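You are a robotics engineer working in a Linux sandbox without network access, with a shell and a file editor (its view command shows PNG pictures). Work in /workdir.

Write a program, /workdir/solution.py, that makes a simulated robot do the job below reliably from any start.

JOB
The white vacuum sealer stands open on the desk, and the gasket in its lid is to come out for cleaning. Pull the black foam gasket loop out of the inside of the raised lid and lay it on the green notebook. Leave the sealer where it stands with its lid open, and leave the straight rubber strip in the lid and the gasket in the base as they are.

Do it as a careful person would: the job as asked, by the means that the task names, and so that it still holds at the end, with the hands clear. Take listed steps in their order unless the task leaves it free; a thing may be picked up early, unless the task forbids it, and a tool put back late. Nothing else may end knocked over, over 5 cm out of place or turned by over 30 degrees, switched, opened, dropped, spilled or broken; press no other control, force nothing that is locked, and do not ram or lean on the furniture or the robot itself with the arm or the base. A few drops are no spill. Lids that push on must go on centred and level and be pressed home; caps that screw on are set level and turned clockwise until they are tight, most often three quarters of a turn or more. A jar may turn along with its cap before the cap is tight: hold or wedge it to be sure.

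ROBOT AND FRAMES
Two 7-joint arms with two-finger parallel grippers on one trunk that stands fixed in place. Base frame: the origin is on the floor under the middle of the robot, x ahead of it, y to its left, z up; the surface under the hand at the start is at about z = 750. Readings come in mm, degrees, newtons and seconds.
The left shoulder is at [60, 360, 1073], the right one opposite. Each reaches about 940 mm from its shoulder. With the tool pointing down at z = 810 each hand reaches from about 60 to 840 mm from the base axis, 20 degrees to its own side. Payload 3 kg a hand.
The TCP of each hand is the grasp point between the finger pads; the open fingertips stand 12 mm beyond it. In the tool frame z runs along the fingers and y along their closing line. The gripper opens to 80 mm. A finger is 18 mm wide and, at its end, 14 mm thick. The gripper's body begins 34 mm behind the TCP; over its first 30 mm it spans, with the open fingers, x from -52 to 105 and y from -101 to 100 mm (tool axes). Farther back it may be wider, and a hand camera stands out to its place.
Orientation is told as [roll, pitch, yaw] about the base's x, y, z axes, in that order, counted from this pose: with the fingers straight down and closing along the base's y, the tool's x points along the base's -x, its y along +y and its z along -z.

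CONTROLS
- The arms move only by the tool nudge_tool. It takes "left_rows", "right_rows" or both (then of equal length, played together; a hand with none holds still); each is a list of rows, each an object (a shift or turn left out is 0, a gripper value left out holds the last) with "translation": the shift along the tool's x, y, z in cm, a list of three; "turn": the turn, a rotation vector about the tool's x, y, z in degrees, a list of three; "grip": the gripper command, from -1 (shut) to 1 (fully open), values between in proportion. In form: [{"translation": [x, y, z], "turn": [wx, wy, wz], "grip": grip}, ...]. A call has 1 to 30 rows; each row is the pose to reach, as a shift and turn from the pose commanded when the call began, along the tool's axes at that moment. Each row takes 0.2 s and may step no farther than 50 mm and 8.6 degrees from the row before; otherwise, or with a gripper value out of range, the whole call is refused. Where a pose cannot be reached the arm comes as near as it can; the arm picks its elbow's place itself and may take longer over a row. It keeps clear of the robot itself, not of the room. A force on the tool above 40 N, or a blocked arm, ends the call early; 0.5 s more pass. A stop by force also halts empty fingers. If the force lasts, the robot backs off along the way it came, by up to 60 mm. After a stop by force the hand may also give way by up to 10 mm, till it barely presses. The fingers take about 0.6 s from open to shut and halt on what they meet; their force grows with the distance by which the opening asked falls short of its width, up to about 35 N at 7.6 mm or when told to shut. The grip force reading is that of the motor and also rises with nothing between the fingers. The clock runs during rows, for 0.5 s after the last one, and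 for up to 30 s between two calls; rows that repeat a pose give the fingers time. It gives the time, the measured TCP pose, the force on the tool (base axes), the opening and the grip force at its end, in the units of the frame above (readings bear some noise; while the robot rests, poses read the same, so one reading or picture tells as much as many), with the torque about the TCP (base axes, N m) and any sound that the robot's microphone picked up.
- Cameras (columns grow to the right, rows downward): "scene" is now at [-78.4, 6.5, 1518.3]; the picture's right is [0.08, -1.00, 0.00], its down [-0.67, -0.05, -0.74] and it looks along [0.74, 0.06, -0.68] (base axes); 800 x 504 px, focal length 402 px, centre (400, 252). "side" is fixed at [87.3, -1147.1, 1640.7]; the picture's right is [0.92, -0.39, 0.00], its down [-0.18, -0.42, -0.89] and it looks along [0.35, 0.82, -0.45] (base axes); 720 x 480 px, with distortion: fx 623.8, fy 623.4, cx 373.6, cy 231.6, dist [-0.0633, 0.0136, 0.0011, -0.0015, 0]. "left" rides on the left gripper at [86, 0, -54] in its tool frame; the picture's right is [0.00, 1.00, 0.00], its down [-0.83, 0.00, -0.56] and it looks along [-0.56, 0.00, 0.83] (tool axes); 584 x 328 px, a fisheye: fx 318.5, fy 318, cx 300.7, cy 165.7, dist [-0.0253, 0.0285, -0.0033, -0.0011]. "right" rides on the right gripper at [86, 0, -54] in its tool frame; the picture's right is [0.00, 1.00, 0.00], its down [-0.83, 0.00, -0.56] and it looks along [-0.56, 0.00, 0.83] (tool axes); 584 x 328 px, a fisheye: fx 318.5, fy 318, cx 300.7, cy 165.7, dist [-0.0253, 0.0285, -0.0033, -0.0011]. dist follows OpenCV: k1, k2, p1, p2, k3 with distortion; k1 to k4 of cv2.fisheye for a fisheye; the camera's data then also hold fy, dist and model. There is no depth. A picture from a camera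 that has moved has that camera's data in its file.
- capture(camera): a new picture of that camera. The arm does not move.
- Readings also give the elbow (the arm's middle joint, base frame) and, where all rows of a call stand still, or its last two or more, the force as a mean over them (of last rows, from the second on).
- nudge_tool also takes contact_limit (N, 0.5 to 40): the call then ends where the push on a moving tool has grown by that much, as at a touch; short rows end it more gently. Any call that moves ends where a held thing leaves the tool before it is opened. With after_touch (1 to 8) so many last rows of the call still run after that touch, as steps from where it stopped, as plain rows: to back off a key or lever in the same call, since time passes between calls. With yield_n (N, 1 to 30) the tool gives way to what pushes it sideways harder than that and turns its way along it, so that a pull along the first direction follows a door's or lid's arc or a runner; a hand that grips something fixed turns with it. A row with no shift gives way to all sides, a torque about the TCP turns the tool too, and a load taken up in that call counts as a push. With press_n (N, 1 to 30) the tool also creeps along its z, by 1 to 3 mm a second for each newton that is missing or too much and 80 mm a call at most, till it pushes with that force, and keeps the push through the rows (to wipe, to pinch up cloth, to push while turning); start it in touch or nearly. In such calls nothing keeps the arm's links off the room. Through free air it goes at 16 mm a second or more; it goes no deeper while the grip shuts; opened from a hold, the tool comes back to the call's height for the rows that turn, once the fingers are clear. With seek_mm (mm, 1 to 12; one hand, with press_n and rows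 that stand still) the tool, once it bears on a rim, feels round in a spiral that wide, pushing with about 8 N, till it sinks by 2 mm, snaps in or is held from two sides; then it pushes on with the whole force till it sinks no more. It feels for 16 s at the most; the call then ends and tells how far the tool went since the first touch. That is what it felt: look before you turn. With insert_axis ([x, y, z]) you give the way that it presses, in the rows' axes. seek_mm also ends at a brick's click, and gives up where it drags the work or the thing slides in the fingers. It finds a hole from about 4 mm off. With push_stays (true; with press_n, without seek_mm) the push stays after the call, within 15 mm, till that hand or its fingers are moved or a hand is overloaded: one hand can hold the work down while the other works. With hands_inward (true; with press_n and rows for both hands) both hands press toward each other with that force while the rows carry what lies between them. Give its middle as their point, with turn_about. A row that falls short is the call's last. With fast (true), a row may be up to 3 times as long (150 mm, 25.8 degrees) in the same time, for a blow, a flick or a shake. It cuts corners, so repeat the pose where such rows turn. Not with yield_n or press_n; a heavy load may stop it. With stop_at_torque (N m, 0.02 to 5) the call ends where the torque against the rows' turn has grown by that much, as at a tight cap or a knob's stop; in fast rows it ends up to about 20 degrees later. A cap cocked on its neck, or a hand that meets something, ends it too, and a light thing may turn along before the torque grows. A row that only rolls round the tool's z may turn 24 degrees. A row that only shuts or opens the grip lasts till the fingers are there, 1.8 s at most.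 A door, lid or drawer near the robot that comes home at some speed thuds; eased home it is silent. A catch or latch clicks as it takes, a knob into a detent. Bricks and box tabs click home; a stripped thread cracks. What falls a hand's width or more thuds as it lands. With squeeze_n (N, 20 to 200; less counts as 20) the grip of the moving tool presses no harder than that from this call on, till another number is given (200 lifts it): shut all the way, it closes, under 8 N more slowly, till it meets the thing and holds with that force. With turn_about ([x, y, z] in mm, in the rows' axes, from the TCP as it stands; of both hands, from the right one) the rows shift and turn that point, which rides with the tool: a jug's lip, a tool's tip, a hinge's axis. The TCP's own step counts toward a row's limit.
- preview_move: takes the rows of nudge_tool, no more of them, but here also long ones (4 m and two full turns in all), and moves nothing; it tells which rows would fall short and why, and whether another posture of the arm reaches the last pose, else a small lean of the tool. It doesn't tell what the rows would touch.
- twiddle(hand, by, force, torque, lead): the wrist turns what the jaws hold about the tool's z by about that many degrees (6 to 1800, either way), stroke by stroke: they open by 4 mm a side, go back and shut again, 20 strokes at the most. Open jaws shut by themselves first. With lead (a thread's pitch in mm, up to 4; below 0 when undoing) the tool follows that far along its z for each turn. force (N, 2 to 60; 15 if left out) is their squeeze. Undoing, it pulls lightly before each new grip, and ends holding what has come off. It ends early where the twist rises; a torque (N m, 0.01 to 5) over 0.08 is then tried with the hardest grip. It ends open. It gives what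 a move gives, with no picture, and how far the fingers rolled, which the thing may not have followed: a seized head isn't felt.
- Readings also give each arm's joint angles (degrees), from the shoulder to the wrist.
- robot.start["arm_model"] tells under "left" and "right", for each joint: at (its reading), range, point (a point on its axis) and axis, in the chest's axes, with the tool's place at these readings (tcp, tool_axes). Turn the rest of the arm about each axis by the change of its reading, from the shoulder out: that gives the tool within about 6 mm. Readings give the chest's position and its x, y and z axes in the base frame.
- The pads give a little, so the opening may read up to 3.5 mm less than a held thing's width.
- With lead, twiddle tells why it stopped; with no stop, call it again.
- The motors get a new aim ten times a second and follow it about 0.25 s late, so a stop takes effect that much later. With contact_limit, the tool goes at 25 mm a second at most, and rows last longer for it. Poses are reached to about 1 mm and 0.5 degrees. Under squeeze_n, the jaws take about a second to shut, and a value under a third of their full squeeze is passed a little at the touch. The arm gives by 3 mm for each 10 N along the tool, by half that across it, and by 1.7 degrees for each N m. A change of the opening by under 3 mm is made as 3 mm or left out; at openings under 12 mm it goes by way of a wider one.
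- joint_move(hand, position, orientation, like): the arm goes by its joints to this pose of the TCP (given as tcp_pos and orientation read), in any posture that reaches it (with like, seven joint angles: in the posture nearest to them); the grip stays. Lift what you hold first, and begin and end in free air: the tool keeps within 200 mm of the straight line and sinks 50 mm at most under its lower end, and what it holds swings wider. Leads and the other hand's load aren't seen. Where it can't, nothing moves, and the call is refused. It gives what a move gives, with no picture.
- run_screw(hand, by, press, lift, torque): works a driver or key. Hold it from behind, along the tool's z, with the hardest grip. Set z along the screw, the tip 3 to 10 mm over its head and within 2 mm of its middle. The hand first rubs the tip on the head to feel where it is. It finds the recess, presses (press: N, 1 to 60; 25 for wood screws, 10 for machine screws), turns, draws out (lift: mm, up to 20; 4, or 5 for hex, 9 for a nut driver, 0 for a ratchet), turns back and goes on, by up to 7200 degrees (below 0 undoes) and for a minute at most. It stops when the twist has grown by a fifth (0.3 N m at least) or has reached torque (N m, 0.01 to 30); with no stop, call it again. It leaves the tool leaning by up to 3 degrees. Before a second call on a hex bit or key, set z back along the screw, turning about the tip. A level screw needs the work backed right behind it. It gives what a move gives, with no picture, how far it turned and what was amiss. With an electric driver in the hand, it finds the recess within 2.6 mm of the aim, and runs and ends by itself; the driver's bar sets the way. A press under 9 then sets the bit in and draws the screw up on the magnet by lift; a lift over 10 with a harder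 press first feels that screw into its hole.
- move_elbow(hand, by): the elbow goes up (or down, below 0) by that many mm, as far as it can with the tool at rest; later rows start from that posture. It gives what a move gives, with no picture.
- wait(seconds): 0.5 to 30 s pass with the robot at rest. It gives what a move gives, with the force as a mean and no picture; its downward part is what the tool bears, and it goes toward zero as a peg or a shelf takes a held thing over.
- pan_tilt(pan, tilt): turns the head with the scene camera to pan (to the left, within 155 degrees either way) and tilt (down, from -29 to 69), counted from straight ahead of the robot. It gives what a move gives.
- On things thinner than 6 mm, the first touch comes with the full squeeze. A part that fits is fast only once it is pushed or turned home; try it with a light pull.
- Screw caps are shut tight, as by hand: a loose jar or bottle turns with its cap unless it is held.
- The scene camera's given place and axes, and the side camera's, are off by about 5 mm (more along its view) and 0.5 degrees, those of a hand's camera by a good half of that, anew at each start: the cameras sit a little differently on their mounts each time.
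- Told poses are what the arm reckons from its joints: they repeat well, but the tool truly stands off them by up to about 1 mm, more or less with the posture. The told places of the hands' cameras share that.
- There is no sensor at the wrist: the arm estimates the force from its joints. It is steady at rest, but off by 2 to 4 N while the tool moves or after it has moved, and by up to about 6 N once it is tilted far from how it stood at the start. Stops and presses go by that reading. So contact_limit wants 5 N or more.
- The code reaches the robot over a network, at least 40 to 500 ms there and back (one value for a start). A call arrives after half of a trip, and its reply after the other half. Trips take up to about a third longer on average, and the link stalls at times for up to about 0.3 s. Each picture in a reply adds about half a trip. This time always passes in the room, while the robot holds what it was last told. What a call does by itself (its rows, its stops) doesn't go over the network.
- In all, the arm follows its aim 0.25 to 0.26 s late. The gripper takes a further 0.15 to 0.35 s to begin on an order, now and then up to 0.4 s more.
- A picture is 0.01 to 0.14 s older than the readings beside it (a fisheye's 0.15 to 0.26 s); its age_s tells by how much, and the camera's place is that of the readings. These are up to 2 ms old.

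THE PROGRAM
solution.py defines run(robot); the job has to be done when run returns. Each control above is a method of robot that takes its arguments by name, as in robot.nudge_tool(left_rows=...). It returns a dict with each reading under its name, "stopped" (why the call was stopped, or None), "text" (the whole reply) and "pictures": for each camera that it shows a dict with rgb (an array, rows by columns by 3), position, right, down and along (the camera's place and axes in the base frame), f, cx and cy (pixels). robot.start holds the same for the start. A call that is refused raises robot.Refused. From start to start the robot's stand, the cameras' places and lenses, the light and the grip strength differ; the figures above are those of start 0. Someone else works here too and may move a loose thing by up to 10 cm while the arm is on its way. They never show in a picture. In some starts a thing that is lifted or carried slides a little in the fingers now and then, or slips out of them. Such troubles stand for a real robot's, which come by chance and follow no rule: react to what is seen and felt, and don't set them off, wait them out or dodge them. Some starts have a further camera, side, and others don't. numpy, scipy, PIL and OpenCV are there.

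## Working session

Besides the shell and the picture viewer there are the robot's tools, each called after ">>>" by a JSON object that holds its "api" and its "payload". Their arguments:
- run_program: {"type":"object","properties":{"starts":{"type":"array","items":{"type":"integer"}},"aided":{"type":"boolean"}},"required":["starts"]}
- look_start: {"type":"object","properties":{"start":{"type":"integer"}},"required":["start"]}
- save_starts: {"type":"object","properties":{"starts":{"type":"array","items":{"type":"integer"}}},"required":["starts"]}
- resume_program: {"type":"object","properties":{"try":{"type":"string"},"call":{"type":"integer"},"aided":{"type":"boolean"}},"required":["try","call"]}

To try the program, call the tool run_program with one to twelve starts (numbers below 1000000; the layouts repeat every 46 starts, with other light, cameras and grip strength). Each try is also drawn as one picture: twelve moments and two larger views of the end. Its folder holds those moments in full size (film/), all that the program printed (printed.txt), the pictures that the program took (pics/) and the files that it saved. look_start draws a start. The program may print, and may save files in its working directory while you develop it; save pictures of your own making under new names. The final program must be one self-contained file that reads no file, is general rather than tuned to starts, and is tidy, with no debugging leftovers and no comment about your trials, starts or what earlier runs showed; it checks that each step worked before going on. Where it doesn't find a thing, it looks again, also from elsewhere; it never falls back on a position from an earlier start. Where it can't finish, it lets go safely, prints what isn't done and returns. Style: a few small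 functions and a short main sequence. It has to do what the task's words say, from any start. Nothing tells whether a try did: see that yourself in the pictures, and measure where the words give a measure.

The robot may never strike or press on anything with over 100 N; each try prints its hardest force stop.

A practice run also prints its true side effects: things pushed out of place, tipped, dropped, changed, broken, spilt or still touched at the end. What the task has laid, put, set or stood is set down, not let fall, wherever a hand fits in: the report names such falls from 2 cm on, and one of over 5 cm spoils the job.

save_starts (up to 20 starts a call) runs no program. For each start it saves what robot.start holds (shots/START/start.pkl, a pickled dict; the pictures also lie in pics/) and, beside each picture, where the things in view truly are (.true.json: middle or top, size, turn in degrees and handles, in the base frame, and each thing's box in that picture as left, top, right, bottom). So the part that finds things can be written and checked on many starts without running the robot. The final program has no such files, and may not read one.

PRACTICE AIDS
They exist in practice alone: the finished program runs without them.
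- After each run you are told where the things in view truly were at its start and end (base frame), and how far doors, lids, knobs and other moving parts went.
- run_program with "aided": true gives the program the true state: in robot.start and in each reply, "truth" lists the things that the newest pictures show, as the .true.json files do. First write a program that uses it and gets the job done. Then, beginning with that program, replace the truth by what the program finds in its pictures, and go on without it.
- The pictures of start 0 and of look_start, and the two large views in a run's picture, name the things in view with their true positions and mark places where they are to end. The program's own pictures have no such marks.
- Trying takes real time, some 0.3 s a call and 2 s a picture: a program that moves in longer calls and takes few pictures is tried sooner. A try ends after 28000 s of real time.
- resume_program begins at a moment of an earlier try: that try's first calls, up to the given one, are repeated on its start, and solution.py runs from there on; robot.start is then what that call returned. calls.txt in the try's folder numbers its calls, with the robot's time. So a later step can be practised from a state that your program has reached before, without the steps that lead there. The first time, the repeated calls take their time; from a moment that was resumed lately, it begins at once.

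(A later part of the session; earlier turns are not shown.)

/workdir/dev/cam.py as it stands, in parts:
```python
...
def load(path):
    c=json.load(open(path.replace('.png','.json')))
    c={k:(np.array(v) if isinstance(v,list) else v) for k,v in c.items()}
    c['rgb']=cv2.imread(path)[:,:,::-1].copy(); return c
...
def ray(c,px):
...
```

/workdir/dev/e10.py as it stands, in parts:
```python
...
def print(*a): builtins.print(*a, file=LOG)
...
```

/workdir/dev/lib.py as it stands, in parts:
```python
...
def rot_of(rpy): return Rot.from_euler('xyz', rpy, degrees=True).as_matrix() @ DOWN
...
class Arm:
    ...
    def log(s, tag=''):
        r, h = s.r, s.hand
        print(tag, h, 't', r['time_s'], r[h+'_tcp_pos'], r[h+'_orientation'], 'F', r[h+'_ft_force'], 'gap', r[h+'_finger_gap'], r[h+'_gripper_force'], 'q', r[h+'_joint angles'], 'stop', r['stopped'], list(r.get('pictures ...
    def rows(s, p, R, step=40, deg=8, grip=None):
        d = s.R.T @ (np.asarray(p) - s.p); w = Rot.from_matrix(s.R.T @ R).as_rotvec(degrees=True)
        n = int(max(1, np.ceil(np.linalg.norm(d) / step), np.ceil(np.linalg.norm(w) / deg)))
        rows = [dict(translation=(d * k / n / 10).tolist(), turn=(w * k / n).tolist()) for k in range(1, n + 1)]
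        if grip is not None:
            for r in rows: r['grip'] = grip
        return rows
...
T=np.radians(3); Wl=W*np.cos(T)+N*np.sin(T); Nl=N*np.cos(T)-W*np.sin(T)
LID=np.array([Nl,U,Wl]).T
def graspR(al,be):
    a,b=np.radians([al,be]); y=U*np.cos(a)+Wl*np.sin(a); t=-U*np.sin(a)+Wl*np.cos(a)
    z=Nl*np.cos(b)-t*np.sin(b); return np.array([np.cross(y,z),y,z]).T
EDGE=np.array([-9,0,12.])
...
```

```bash
cd /workdir && cat > /tmp/t.py <<'EOF'
import sys,json,glob,re,numpy as np
sys.path.insert(0,'/workdir/dev')
from lib import *
np.set_printoptions(precision=2,suppress=True,linewidth=200)
for s in (0,3):
    looks=[l for l in open(f'runs/016_start{s}/log.txt') if l.startswith('LOOK')]
    pics=sorted(glob.glob(f'runs/016_start{s}/pics/*_left.json')+glob.glob(f'runs/016_start{s}/pics/*_right.json'))[2:]
    for l,f in zip(looks,pics):
        p,r=[np.array(eval(x)) for x in re.findall(r'\[[^\]]*\]',l)]; c=json.load(open(f)); R=rot_of(r)
        print(l.split()[1],R.T@(np.array(c['position'])-p),(np.array([c['right'],c['down'],c['along']])@R)[[0,0,1],[0,2,0]]*57.3)
o=np.array([749,16,784.]);R=graspR(35,44);tdir = -U * np.sin(np.radians(35)) + Wl * np.cos(np.radians(35))
def at(n, u=-142.5, w=20.5): return o + LID @ np.array([n, u, w]) - R @ EDGE
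for f,p,rd in (('009',at(-20)+8*tdir,[735.4, -135.3, 814.3]),('015',at(4),[757.8, -127.7, 806.1]),('021',at(-15)+3*tdir,[739.7, -131.7, 808.7]),('024',at(-110)+25*W,[645.4, -142.9, 837.6])):
    c=json.load(open(f'runs/010_start0/pics/{f}_right.json'))
    print(f,R.T@(np.array(c['position'])-p),R.T@(np.array(rd)-p))
EOF
python /tmp/t.py
```

```text
L1 [ 86.41  -0.72 -55.29] [ -0.01  -0.01 -47.36]
L2 [ 86.19   0.05 -55.13] [ -0.08   0.03 -47.37]
L3 [ 86.28  -0.07 -54.82] [  0.02   0.01 -47.37]
R1 [ 85.9    1.1  -54.85] [  0.01   0.02 -47.34]
R2 [ 85.72   0.91 -54.59] [  0.02   0.03 -47.35]
R3 [ 86.     1.07 -54.8 ] [ -0.01  -0.01 -47.39]
R4 [ 85.58   0.74 -54.63] [ -0.06  -0.   -47.38]
R5 [ 85.88   1.24 -54.5 ] [ -0.05   0.07 -47.34]
R6 [ 85.82   1.14 -54.63] [  0.02  -0.02 -47.37]
R7 [ 87.34  -0.02 -54.71] [ -0.03  -0.02 -47.38]
R8 [ 86.98  -0.46 -54.5 ] [  0.    -0.01 -47.4 ]
R9 [ 86.98  -0.46 -54.5 ] [  0.01  -0.02 -47.4 ]
R10 [ 87.14  -0.06 -54.62] [ -0.    -0.   -47.39]
L1 [ 87.17   0.96 -54.28] [ -0.02   0.03 -47.39]
L2 [ 87.17   0.89 -54.21] [ -0.02   0.04 -47.39]
L3 [ 86.69   0.71 -54.22] [ -0.01   0.06 -47.38]
R1 [ 85.28   0.2  -54.9 ] [  0.03   0.03 -47.42]
R2 [ 85.28   0.23 -54.73] [  0.05   0.05 -47.42]
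R3 [ 85.23   0.25 -54.97] [  0.04   0.04 -47.42]
R4 [ 85.25   0.12 -55.2 ] [ -0.01   0.02 -47.42]
R5 [ 85.14   0.46 -54.43] [ -0.04   0.05 -47.42]
R6 [ 85.33   0.17 -54.69] [ -0.     0.06 -47.38]
R7 [ 86.46   0.56 -55.09] [ -0.07   0.04 -47.39]
R8 [ 86.88   0.54 -55.11] [ -0.05   0.03 -47.39]
R9 [ 86.88   0.54 -55.11] [ -0.05   0.04 -47.39]
R10 [ 86.73   0.54 -55.05] [ -0.06  -0.   -47.39]
009 [ 86.13   1.44 -54.9 ] [ 0.14 -0.05 -0.07]
015 [ 86.45   1.04 -54.58] [ 0.65 -0.31 -0.12]
021 [ 85.98   0.41 -54.67] [ 0.91 -0.66  0.71]
024 [ 85.47   1.65 -55.47] [-0.03 -0.16 -0.24]
```

```bash
cd /workdir && cat > dev/vis.py <<'EOF'
import numpy as np, cv2
from scipy.ndimage import map_coordinates
from scipy.spatial.transform import Rotation as Rot

def turn(axis, degrees): return Rot.from_euler(axis, degrees, degrees=True).as_matrix()

class View:
    def __init__(self, picture, origin=None, axes=None):
        self.lens = picture; self.rgb = picture['rgb']
        self.origin = np.array(picture['position'], float) if origin is None else origin
        self.axes = np.array([picture[k] for k in ('right', 'down', 'along')], float).T if axes is None else axes
        grey = self.rgb.astype(np.float32).mean(axis=2)
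        self.shade = cv2.GaussianBlur(grey, (0, 0), 0.8) / (cv2.GaussianBlur(grey, (0, 0), 8) + 10)
    def project(self, points):
        q = (points - self.origin) @ self.axes
        xy = q[..., :2] / np.maximum(q[..., 2:], 1e-3)
        if self.lens.get('model') == 'fisheye':
            r = np.linalg.norm(q[..., :2], axis=-1, keepdims=True) + 1e-9
            a = np.arctan2(r, q[..., 2:])
            xy = q[..., :2] / r * a * np.polyval([*self.lens['dist'][::-1], 1], a * a)
        return xy * [self.lens['f'], self.lens.get('fy', self.lens['f'])] + [self.lens['cx'], self.lens['cy']]
    def sample(self, px, image=None):
        return map_coordinates(self.shade if image is None else image, [px[..., 1], px[..., 0]], order=1, cval=np.nan)
EOF
cat > dev/fing.py <<'EOF'
import pickle,glob,numpy as np,cv2,sys
sys.path.insert(0,'/workdir/dev')
from vis import *
from cam import ray
np.set_printoptions(precision=2,suppress=True,linewidth=200)
AX=np.array([[0,1,0],[-.8269,0,-.5624],[-.5624,0,.8269]]).T; C=np.array([86,0,-54.])
# per picture: two lines a finger, by a search over offset and slope
out=[]
for f in sorted(glob.glob('/workdir/shots/*/start.pkl')):
    st=pickle.load(open(f,'rb'))
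    for h in ('left','right'):
        v=View(st['pictures'][h],C,AX); row=[]
        for sg,x0 in ((1,145),(-1,456)):
            best=None
            dx,dy=np.meshgrid(np.arange(-22,22,.25),np.arange(-20,20,.25)); sc=0
            for d in (np.array([sg*.34,-1]),np.array([sg*.62,1])):
                d=d/np.linalg.norm(d); n=np.array([abs(d[1])*sg,-sg*d[0]*np.sign(d[1])*sg*sg]); n=np.array([-d[1],d[0]]); n*=np.sign(n[0])*sg
                for t in np.arange(4,28,3):
                    p=np.stack([x0+dx+d[0]*t,279+dy+d[1]*t],-1)
                    sc=sc+np.nan_to_num(v.sample(p-n*1.2)-v.sample(p+n*1.2))
            i=np.unravel_index(sc.argmax(),sc.shape); row+=[x0+dx[i],279+dy[i],sc[i]/16]
        out.append(row)
out=np.array(out); print(out.mean(0),out.std(0),out.min(0),out.max(0),sep='\n')
c=dict(st['pictures']['left'],position=C,right=AX[:,0],down=AX[:,1],along=AX[:,2])
for k,sg in ((0,1),(3,-1)):
    px=out[:,k:k+2].mean(0); d=ray(c,px); P=C+d*(9-C[0])/d[0]; print('corner',P)
    d=ray(c,px+[sg*.34*30,-30]); print(' tip',C+d*(9-C[0])/d[0]); d=ray(c,px+[sg*.62*28,28]); print(' back',C+d*(P[2]-C[2])/d[2])
EOF
python dev/fing.py
```

```text
[141.31 281.1    0.65 459.64 281.16   0.54]
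[6.19 5.4  0.06 6.58 5.29 0.05]
[123.   269.5    0.49 445.   268.     0.37]
[157.75 298.75   0.77 476.25 293.     0.69]
corner [  9.   -49.07  -4.06]
 tip [  9.   -49.71   8.54]
 back [ -7.98 -49.07  -4.06]
corner [ 9.   48.91 -4.06]
 tip [ 9.   49.53  8.53]
 back [-7.98 48.89 -4.06]
```

```bash
cd /workdir && cat >> dev/vis.py <<'EOF'
    def contrast(self, points, along, reach=1.0):
        px = self.project(points)
        d = self.project(points + along) - px
        n = reach * d[..., ::-1] * [1, -1] / np.linalg.norm(d, axis=-1, keepdims=True)
        return np.nan_to_num(self.sample(px + n) - self.sample(px - n))

def outline(corners, spacing):
    """Points along a polyline and their directions; dark on the right"""
    pts, dirs = [], []
    for a, b in zip(np.array(corners[:-1], float), np.array(corners[1:], float)):
        length = np.linalg.norm(b - a); n = max(1, round(length / spacing))
        pts += [a + (b - a) * (k + .5) / n for k in range(n)]; dirs += [(b - a) / length] * n
    return np.array([pts, dirs])

def search(score, spread, first=3000, count=300, rounds=14, mean=None):
    rng = np.random.default_rng(0)
    mean = np.zeros(len(spread)) if mean is None else mean; cov = np.diag(np.square(spread))
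    for k in range(rounds):
        trials = rng.multivariate_normal(mean, cov, count if k else first)
        s = np.concatenate([score(t) for t in np.array_split(trials, max(1, len(trials) // 300))])
        best = trials[np.argsort(s)[-30:]]
        cov = np.cov(best.T) * 1.5 + np.outer(best.mean(0) - mean, best.mean(0) - mean) * (k > 0) * .5; mean = best.mean(0)
    return mean, score(mean[None])[0]

def moved(x, pts):
    R = Rot.from_rotvec(x[:, 3:6], degrees=True).as_matrix()
    return pts[0] @ R.transpose(0, 2, 1) + x[:, None, :3], pts[1] @ R.transpose(0, 2, 1)

def finger_edges(gap, p=(9.6, 9.6, 9, 9, -4)):
    h = gap / 2
    a = [(9, h + p[0], p[4] + 1), (9, h + p[1], 10.5)]; b = [(-7.5, h + p[3], p[4]), (8, h + p[2], p[4])]
    m = lambda l: [(x, -y, z) for x, y, z in l[::-1]]
    return np.concatenate([outline(l, 1) for l in (a[::-1], b[::-1], m(a)[::-1], m(b)[::-1])], axis=1)
AX = np.array([[0, 1, 0], [-.8269, 0, -.5624], [-.5624, 0, .8269]]).T; CAM = np.array([86, 0, -54.5])
def mount(pictures, p=(9.6, 9.6, 9, 9, -4)):
    views = [(View(pic, np.zeros(3), AX), finger_edges(gap, p)) for pic, gap in pictures]
    for v, e in views: e[0] -= CAM
    sig = np.array([2.5, 2.5, 2.5, .3, .3, .3])
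    def score(x): return np.mean([v.contrast(*moved(x, e)).mean(-1) for v, e in views], axis=0) - 0.0005 * np.square(x / sig).sum(-1)
    x, s = search(score, sig * 1.2, first=6000, rounds=20)
    R = Rot.from_rotvec(x[3:], degrees=True).as_matrix()
    return CAM - R.T @ x[:3], R.T @ AX, x, s
EOF
cat > dev/fing2.py <<'EOF'
import pickle,glob,numpy as np,cv2,sys,time
sys.path.insert(0,'/workdir/dev')
from vis import *
from scipy.optimize import minimize
np.set_printoptions(precision=2,suppress=True,linewidth=200)
pics=[]
for f in sorted(glob.glob('/workdir/shots/*/start.pkl')):
    st=pickle.load(open(f,'rb'))
    for h in ('left','right'): pics.append(st['pictures'][h])
p=np.array([9.6,9.6,9,9,-4])
for it in range(2):
    t=time.time(); M=[mount([(c,80)],p) for c in pics]; X=np.array([m[2] for m in M]); S=np.array([m[3] for m in M])
    print(time.time()-t,X.mean(0),X.std(0),np.sort(S)[:8],S.mean())
    V=[View(c,m[0],m[1]) for c,m in zip(pics,M)]
    f=lambda p:-np.mean([v.contrast(*finger_edges(80,p)).mean() for v in V[::2]])
    r=minimize(f,p,method='Nelder-Mead',options=dict(initial_simplex=p+np.vstack([np.zeros(5),np.eye(5)*.3]),xatol=.02,fatol=1e-4,maxfev=150)); p=r.x; print(p,r.fun)
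EOF
python dev/fing2.py
```

```text
22.40348219871521 [-0.51 -0.08 -0.27 -0.02 -0.12  0.02] [2.44 1.6  2.75 0.17 0.14 0.16] [0.41 0.43 0.43 0.43 0.44 0.44 0.44 0.44] 0.5335227314539727
[ 9.67  9.51  9.04  8.96 -4.  ] -0.5277025699615479
21.23465347290039 [-0.53 -0.07 -0.31 -0.02 -0.09  0.02] [2.44 1.63 2.77 0.17 0.16 0.18] [0.42 0.43 0.43 0.43 0.44 0.44 0.44 0.45] 0.5348409883209791
[ 9.68  9.5   9.05  8.95 -4.  ] -0.5282005071640015
```

```bash
cd /workdir && cat > dev/data.py <<'EOF'
import sys,json,glob,re,numpy as np,cv2
sys.path.insert(0,'/workdir/dev')
from vis import *
from cam import load
from lib import rot_of
np.set_printoptions(precision=2,suppress=True,linewidth=200)
PIV=[np.array(v,float) for v in ([749,16,784],[799,-34,784],[799,66,784],[849,16,784],[799,16,784])]
def looks(run):
    out={}
    ls=[l for l in open(f'/workdir/runs/{run}/log.txt') if l.startswith('LOOK')]
    pics=sorted(glob.glob(f'/workdir/runs/{run}/pics/*_left.png')+glob.glob(f'/workdir/runs/{run}/pics/*_right.png'))
    M={h:mount([(load(f'/workdir/runs/{run}/pics/000_{h}.png'),80)]) for h in ('left','right')}
    for l,f in zip(ls,pics[2:]):
        p,r=[np.array(eval(x)) for x in re.findall(r'\[[^\]]*\]',l)]; R=rot_of(r); m=M['left' if 'left' in f else 'right']
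        v=View(load(f),p+R@m[0],R@m[1]); v.gap=float(l.split()[2]); v.tcp=p; v.R=R; v.mount=m; v.file=f
        out[l.split()[1]]=v
    return out
def ortho(v,o,ex,ey,xs,ys):
    m=v.project(o+xs[None,:,None]*ex+ys[:,None,None]*ey).astype(np.float32)
    return cv2.remap(v.rgb,m[...,0],m[...,1],cv2.INTER_CUBIC)
def gam(i,g=0.55): return (255*(i/255.)**g).astype(np.uint8)
EOF
cat > /tmp/t.py <<'EOF'
import sys; sys.path.insert(0,'/workdir/dev')
from data import *
ims=[]
for s in range(4):
    L=looks(f'016_start{s}')
    print(s,L['R1'].mount[2:],L['L1'].mount[2:])
    for k in ('L1','L2','R1','R2','R7'):
        v=L[k]; m=mount([(v.lens,v.gap)]); 
        tip=np.array([0,0,8.]); print('  ',k,v.gap,(tip-m[0])@m[1]-(tip-v.mount[0])@v.mount[1],round(m[3],2))
    F=turn('z',7.6)@turn('y',9.5); row=[]
    for k in ('R1','R2'):
        xs=np.arange(-120,-170,-.125); ys=np.arange(50,0,-.125)
        im=gam(ortho(L[k],PIV[s]+F[:,0]*0.7,F[:,1],F[:,2],xs,ys),.5).copy()
        for u in range(-120,-170,-5):
            for w in range(0,51,5): cv2.circle(im,(int((-120-u)*8),int((50-w)*8)),1,(255,0,0) if u%10==0 and w%10==0 else (255,255,0),-1)
        row.append(im)
    ims.append(np.vstack(row))
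cv2.imwrite('/tmp/v/a.png',np.hstack(ims)[:,:,::-1])
EOF
python /tmp/t.py
```

```text
0 (array([-1.69, -0.44,  2.32,  0.24, -0.07, -0.12]), np.float64(0.4990176948705817)) (array([ 0.23, -0.9 , -2.96, -0.14,  0.02,  0.04]), np.float64(0.5546612532544485))
   L1 80.2 [0.02 0.07 0.14] 0.57
   L2 60.0 [ 0.01 -0.07  0.23] 0.56
   R1 9.9 [0.25 0.41 2.04] 0.29
   R2 9.9 [0.17 0.36 2.59] 0.32
   R7 1.9 [0.01 0.34 4.63] 0.44
1 (array([-1.82, -0.37,  5.82,  0.08, -0.13, -0.06]), np.float64(0.4351839101482359)) (array([ 0.71, -1.45, -0.56, -0.05, -0.28,  0.12]), np.float64(0.47798366460070385))
   L1 80.0 [ 0.04 -0.05 -0.01] 0.5
   L2 60.0 [-0.   -0.11  0.3 ] 0.48
   R1 9.9 [0.15 0.24 1.92] 0.25
   R2 9.9 [0.09 0.11 2.62] 0.3
   R7 1.9 [-0.09  0.63  5.12] 0.37
2 (array([ 1.09, -0.73, -3.68, -0.04, -0.13,  0.11]), np.float64(0.5324066839675065)) (array([-0.27, -1.16, -0.94,  0.18, -0.16,  0.16]), np.float64(0.5946745970435015))
   L1 80.0 [-0.04  0.    0.02] 0.6
   L2 60.0 [-0.01 -0.07  0.27] 0.58
   R1 8.5 [0.19 0.13 1.35] 0.28
   R2 8.5 [0.17 0.17 1.72] 0.31
   R7 2.1 [-0.04  0.15  4.12] 0.43
3 (array([ 1.37,  0.15, -2.95,  0.19, -0.18, -0.23]), np.float64(0.6021582375940454)) (array([-6.28,  2.91,  3.31,  0.32, -0.19, -0.15]), np.float64(0.5298033728345837))
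   L1 79.9 [-0.02 -0.03 -0.09] 0.55
   L2 59.8 [ 0.02 -0.16  0.05] 0.54
   R1 8.8 [0.14 0.18 1.7 ] 0.36
   R2 8.8 [0.14 0.16 1.9 ] 0.38
   R7 2.0 [-0.06 -0.47  3.41] 0.49
```

View /tmp/v/a.png

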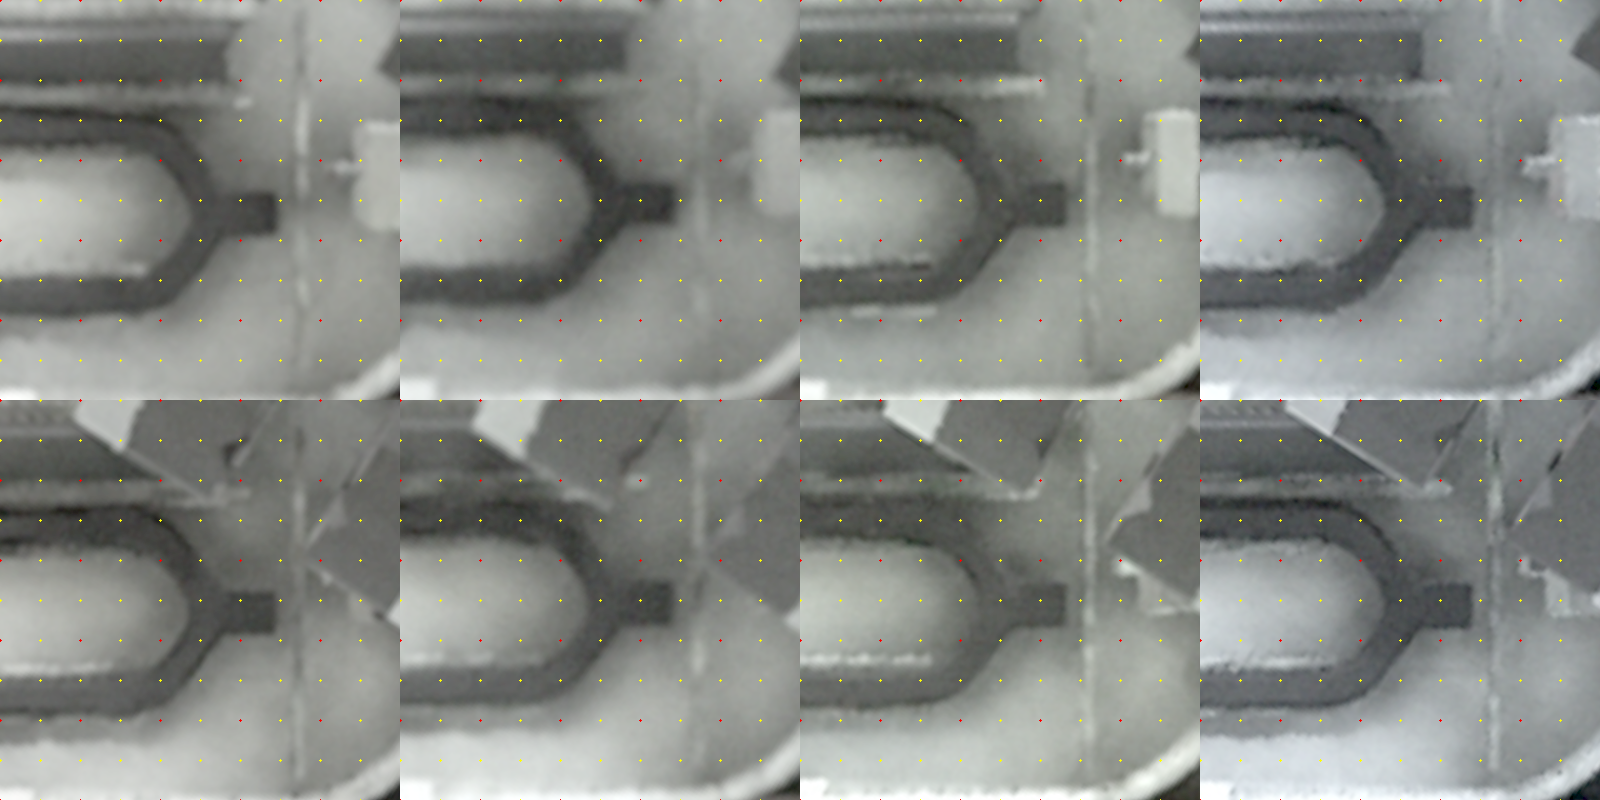

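```bash
cd /workdir && cat > /tmp/t.py <<'EOF'
import sys; sys.path.insert(0,'/workdir/dev')
from data import *
B=turn('z',7.6); o=PIV[0]
m=mount([(load('runs/005_start0/pics/000_right.png'),80)])
def fix(f):
    c=load(f); A=np.array([c['right'],c['down'],c['along']]).T; R=A@AX.T; p=c['position']-R@np.array([86,.8,-54.7]); return View(c,p+R@m[0],R@m[1])
L=looks('016_start0')
V=[fix(f'runs/005_start0/pics/0{k}_right.png') for k in ('05','12','34')]+[L['L1'],L['L2']]
print([ (B.T@(v.origin-o)) for v in V])
xs=np.arange(-60,-185,-.25); rows=[]
for v in V[:3]+[L['R1']]:
    a=gam(ortho(v,o-1.5*B[:,2],B[:,1],B[:,0],xs,np.arange(10,-80,-.25)),.6).copy()
    for u in range(-60,-185,-10):
        for n in range(10,-80,-10): cv2.circle(a,((-60-u)*4,(10-n)*4),1,(255,0,0) if u%50==0 or n%50==0 else (255,255,0),-1)
    rows.append(a)
cv2.imwrite('/tmp/v/b.png',np.vstack([np.hstack(rows[:2]),np.hstack(rows[2:])])[:,:,::-1])
ns=np.arange(-80,30,.25); ws=np.arange(70,-40,-.25); us=np.arange(-90,60,6.)
P=o+ns[None,:,None,None]*B[:,0]+ws[:,None,None,None]*B[:,2]+us[None,None,:,None]*B[:,1]
C=[v.contrast(P,B[:,1]).mean(-1) for v in V]
out=[]
for sg in (1,-1):
    im=np.zeros(C[0].shape+(3,))
    for c,col in zip(C,((1,0,0),(0,1,0),(0,0,1),(.5,.5,0),(0,.5,.5))): 
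        c=np.maximum(sg*c,0); im+=(c*(c>=cv2.dilate(c,np.ones((3,3)))*.9))[...,None]*col
    im=cv2.resize(np.clip(im*500,0,255).astype(np.uint8),None,fx=2,fy=2)
    for n in range(-80,30,10):
        for w in range(70,-40,-10): cv2.circle(im,((n+80)*8,(70-w)*8),2,(255,255,255) if n==0 or w==0 else (128,128,128),-1)
    out.append(im)
cv2.imwrite('/tmp/v/a.png',np.hstack(out)[:,:,::-1])
EOF
python /tmp/t.py
```

```text
[array([-209.19,   -0.83,  129.7 ]), array([-134.99,    0.15,   53.01]), array([-148.68,   -0.87,  180.7 ]), array([-135.09,   96.07,  176.02]), array([-91.06,  96.1 , 106.57])]
```

View /tmp/v/a.png

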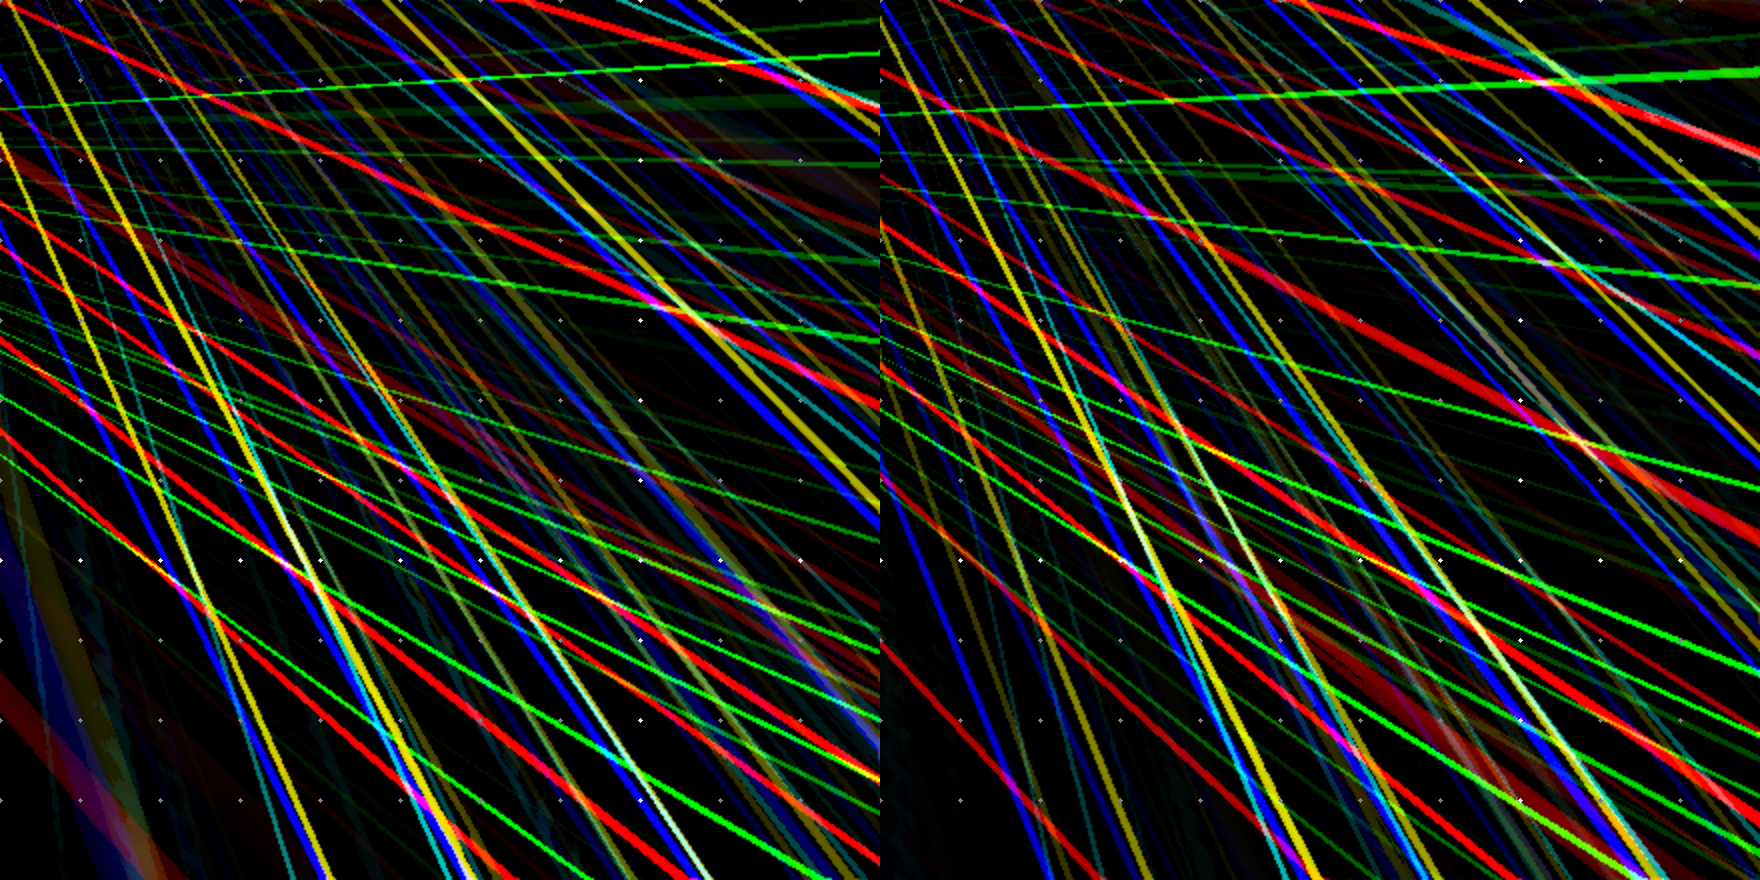

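View /tmp/v/b.png

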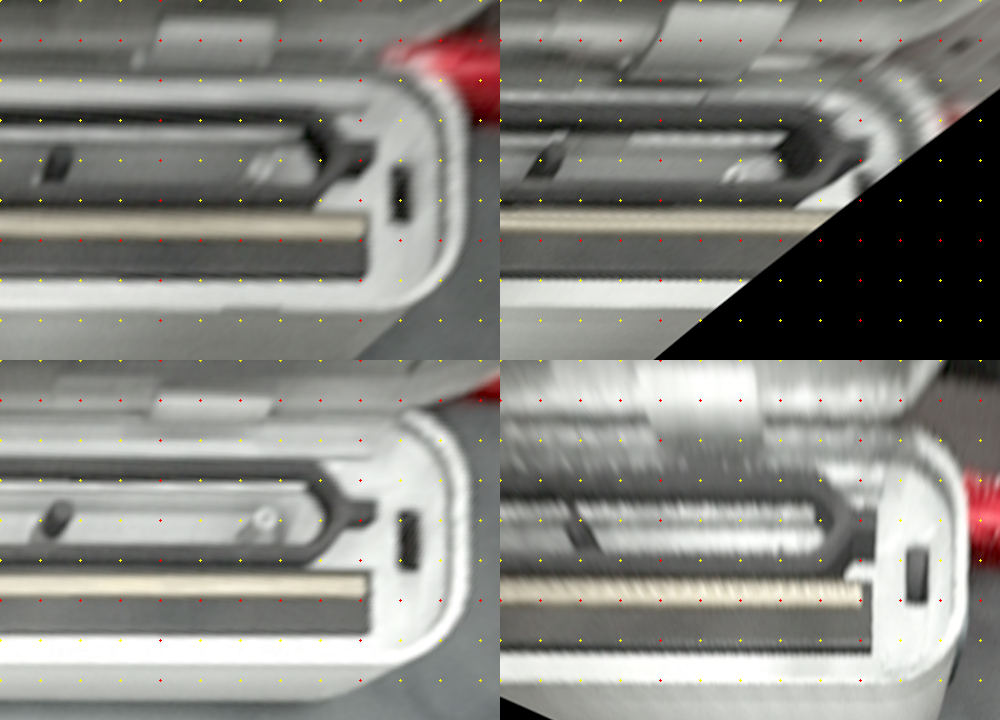

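```bash
cd /workdir && cat > /tmp/t.py <<'EOF'
import sys; sys.path.insert(0,'/workdir/dev')
from data import *
B=turn('z',7.6); ims=[]
for s in range(4):
    v=View(load(f'runs/016_start{s}/pics/005_scene.png'))
    a=ortho(v,PIV[s],B[:,1],B[:,0],np.arange(220,-220,-.5),np.arange(130,-130,-.5)).copy()
    for u in range(200,-201,-50):
        for n in range(120,-130,-20): cv2.circle(a,((220-u)*2,(130-n)*2),1,(255,0,0) if u==0 or n==0 else (255,255,0),-1)
    ims.append(a)
cv2.imwrite('/tmp/v/a.png',np.vstack([np.hstack(ims[:2]),np.hstack(ims[2:])])[:,:,::-1])
EOF
python /tmp/t.py
```

```text
(no output)
```

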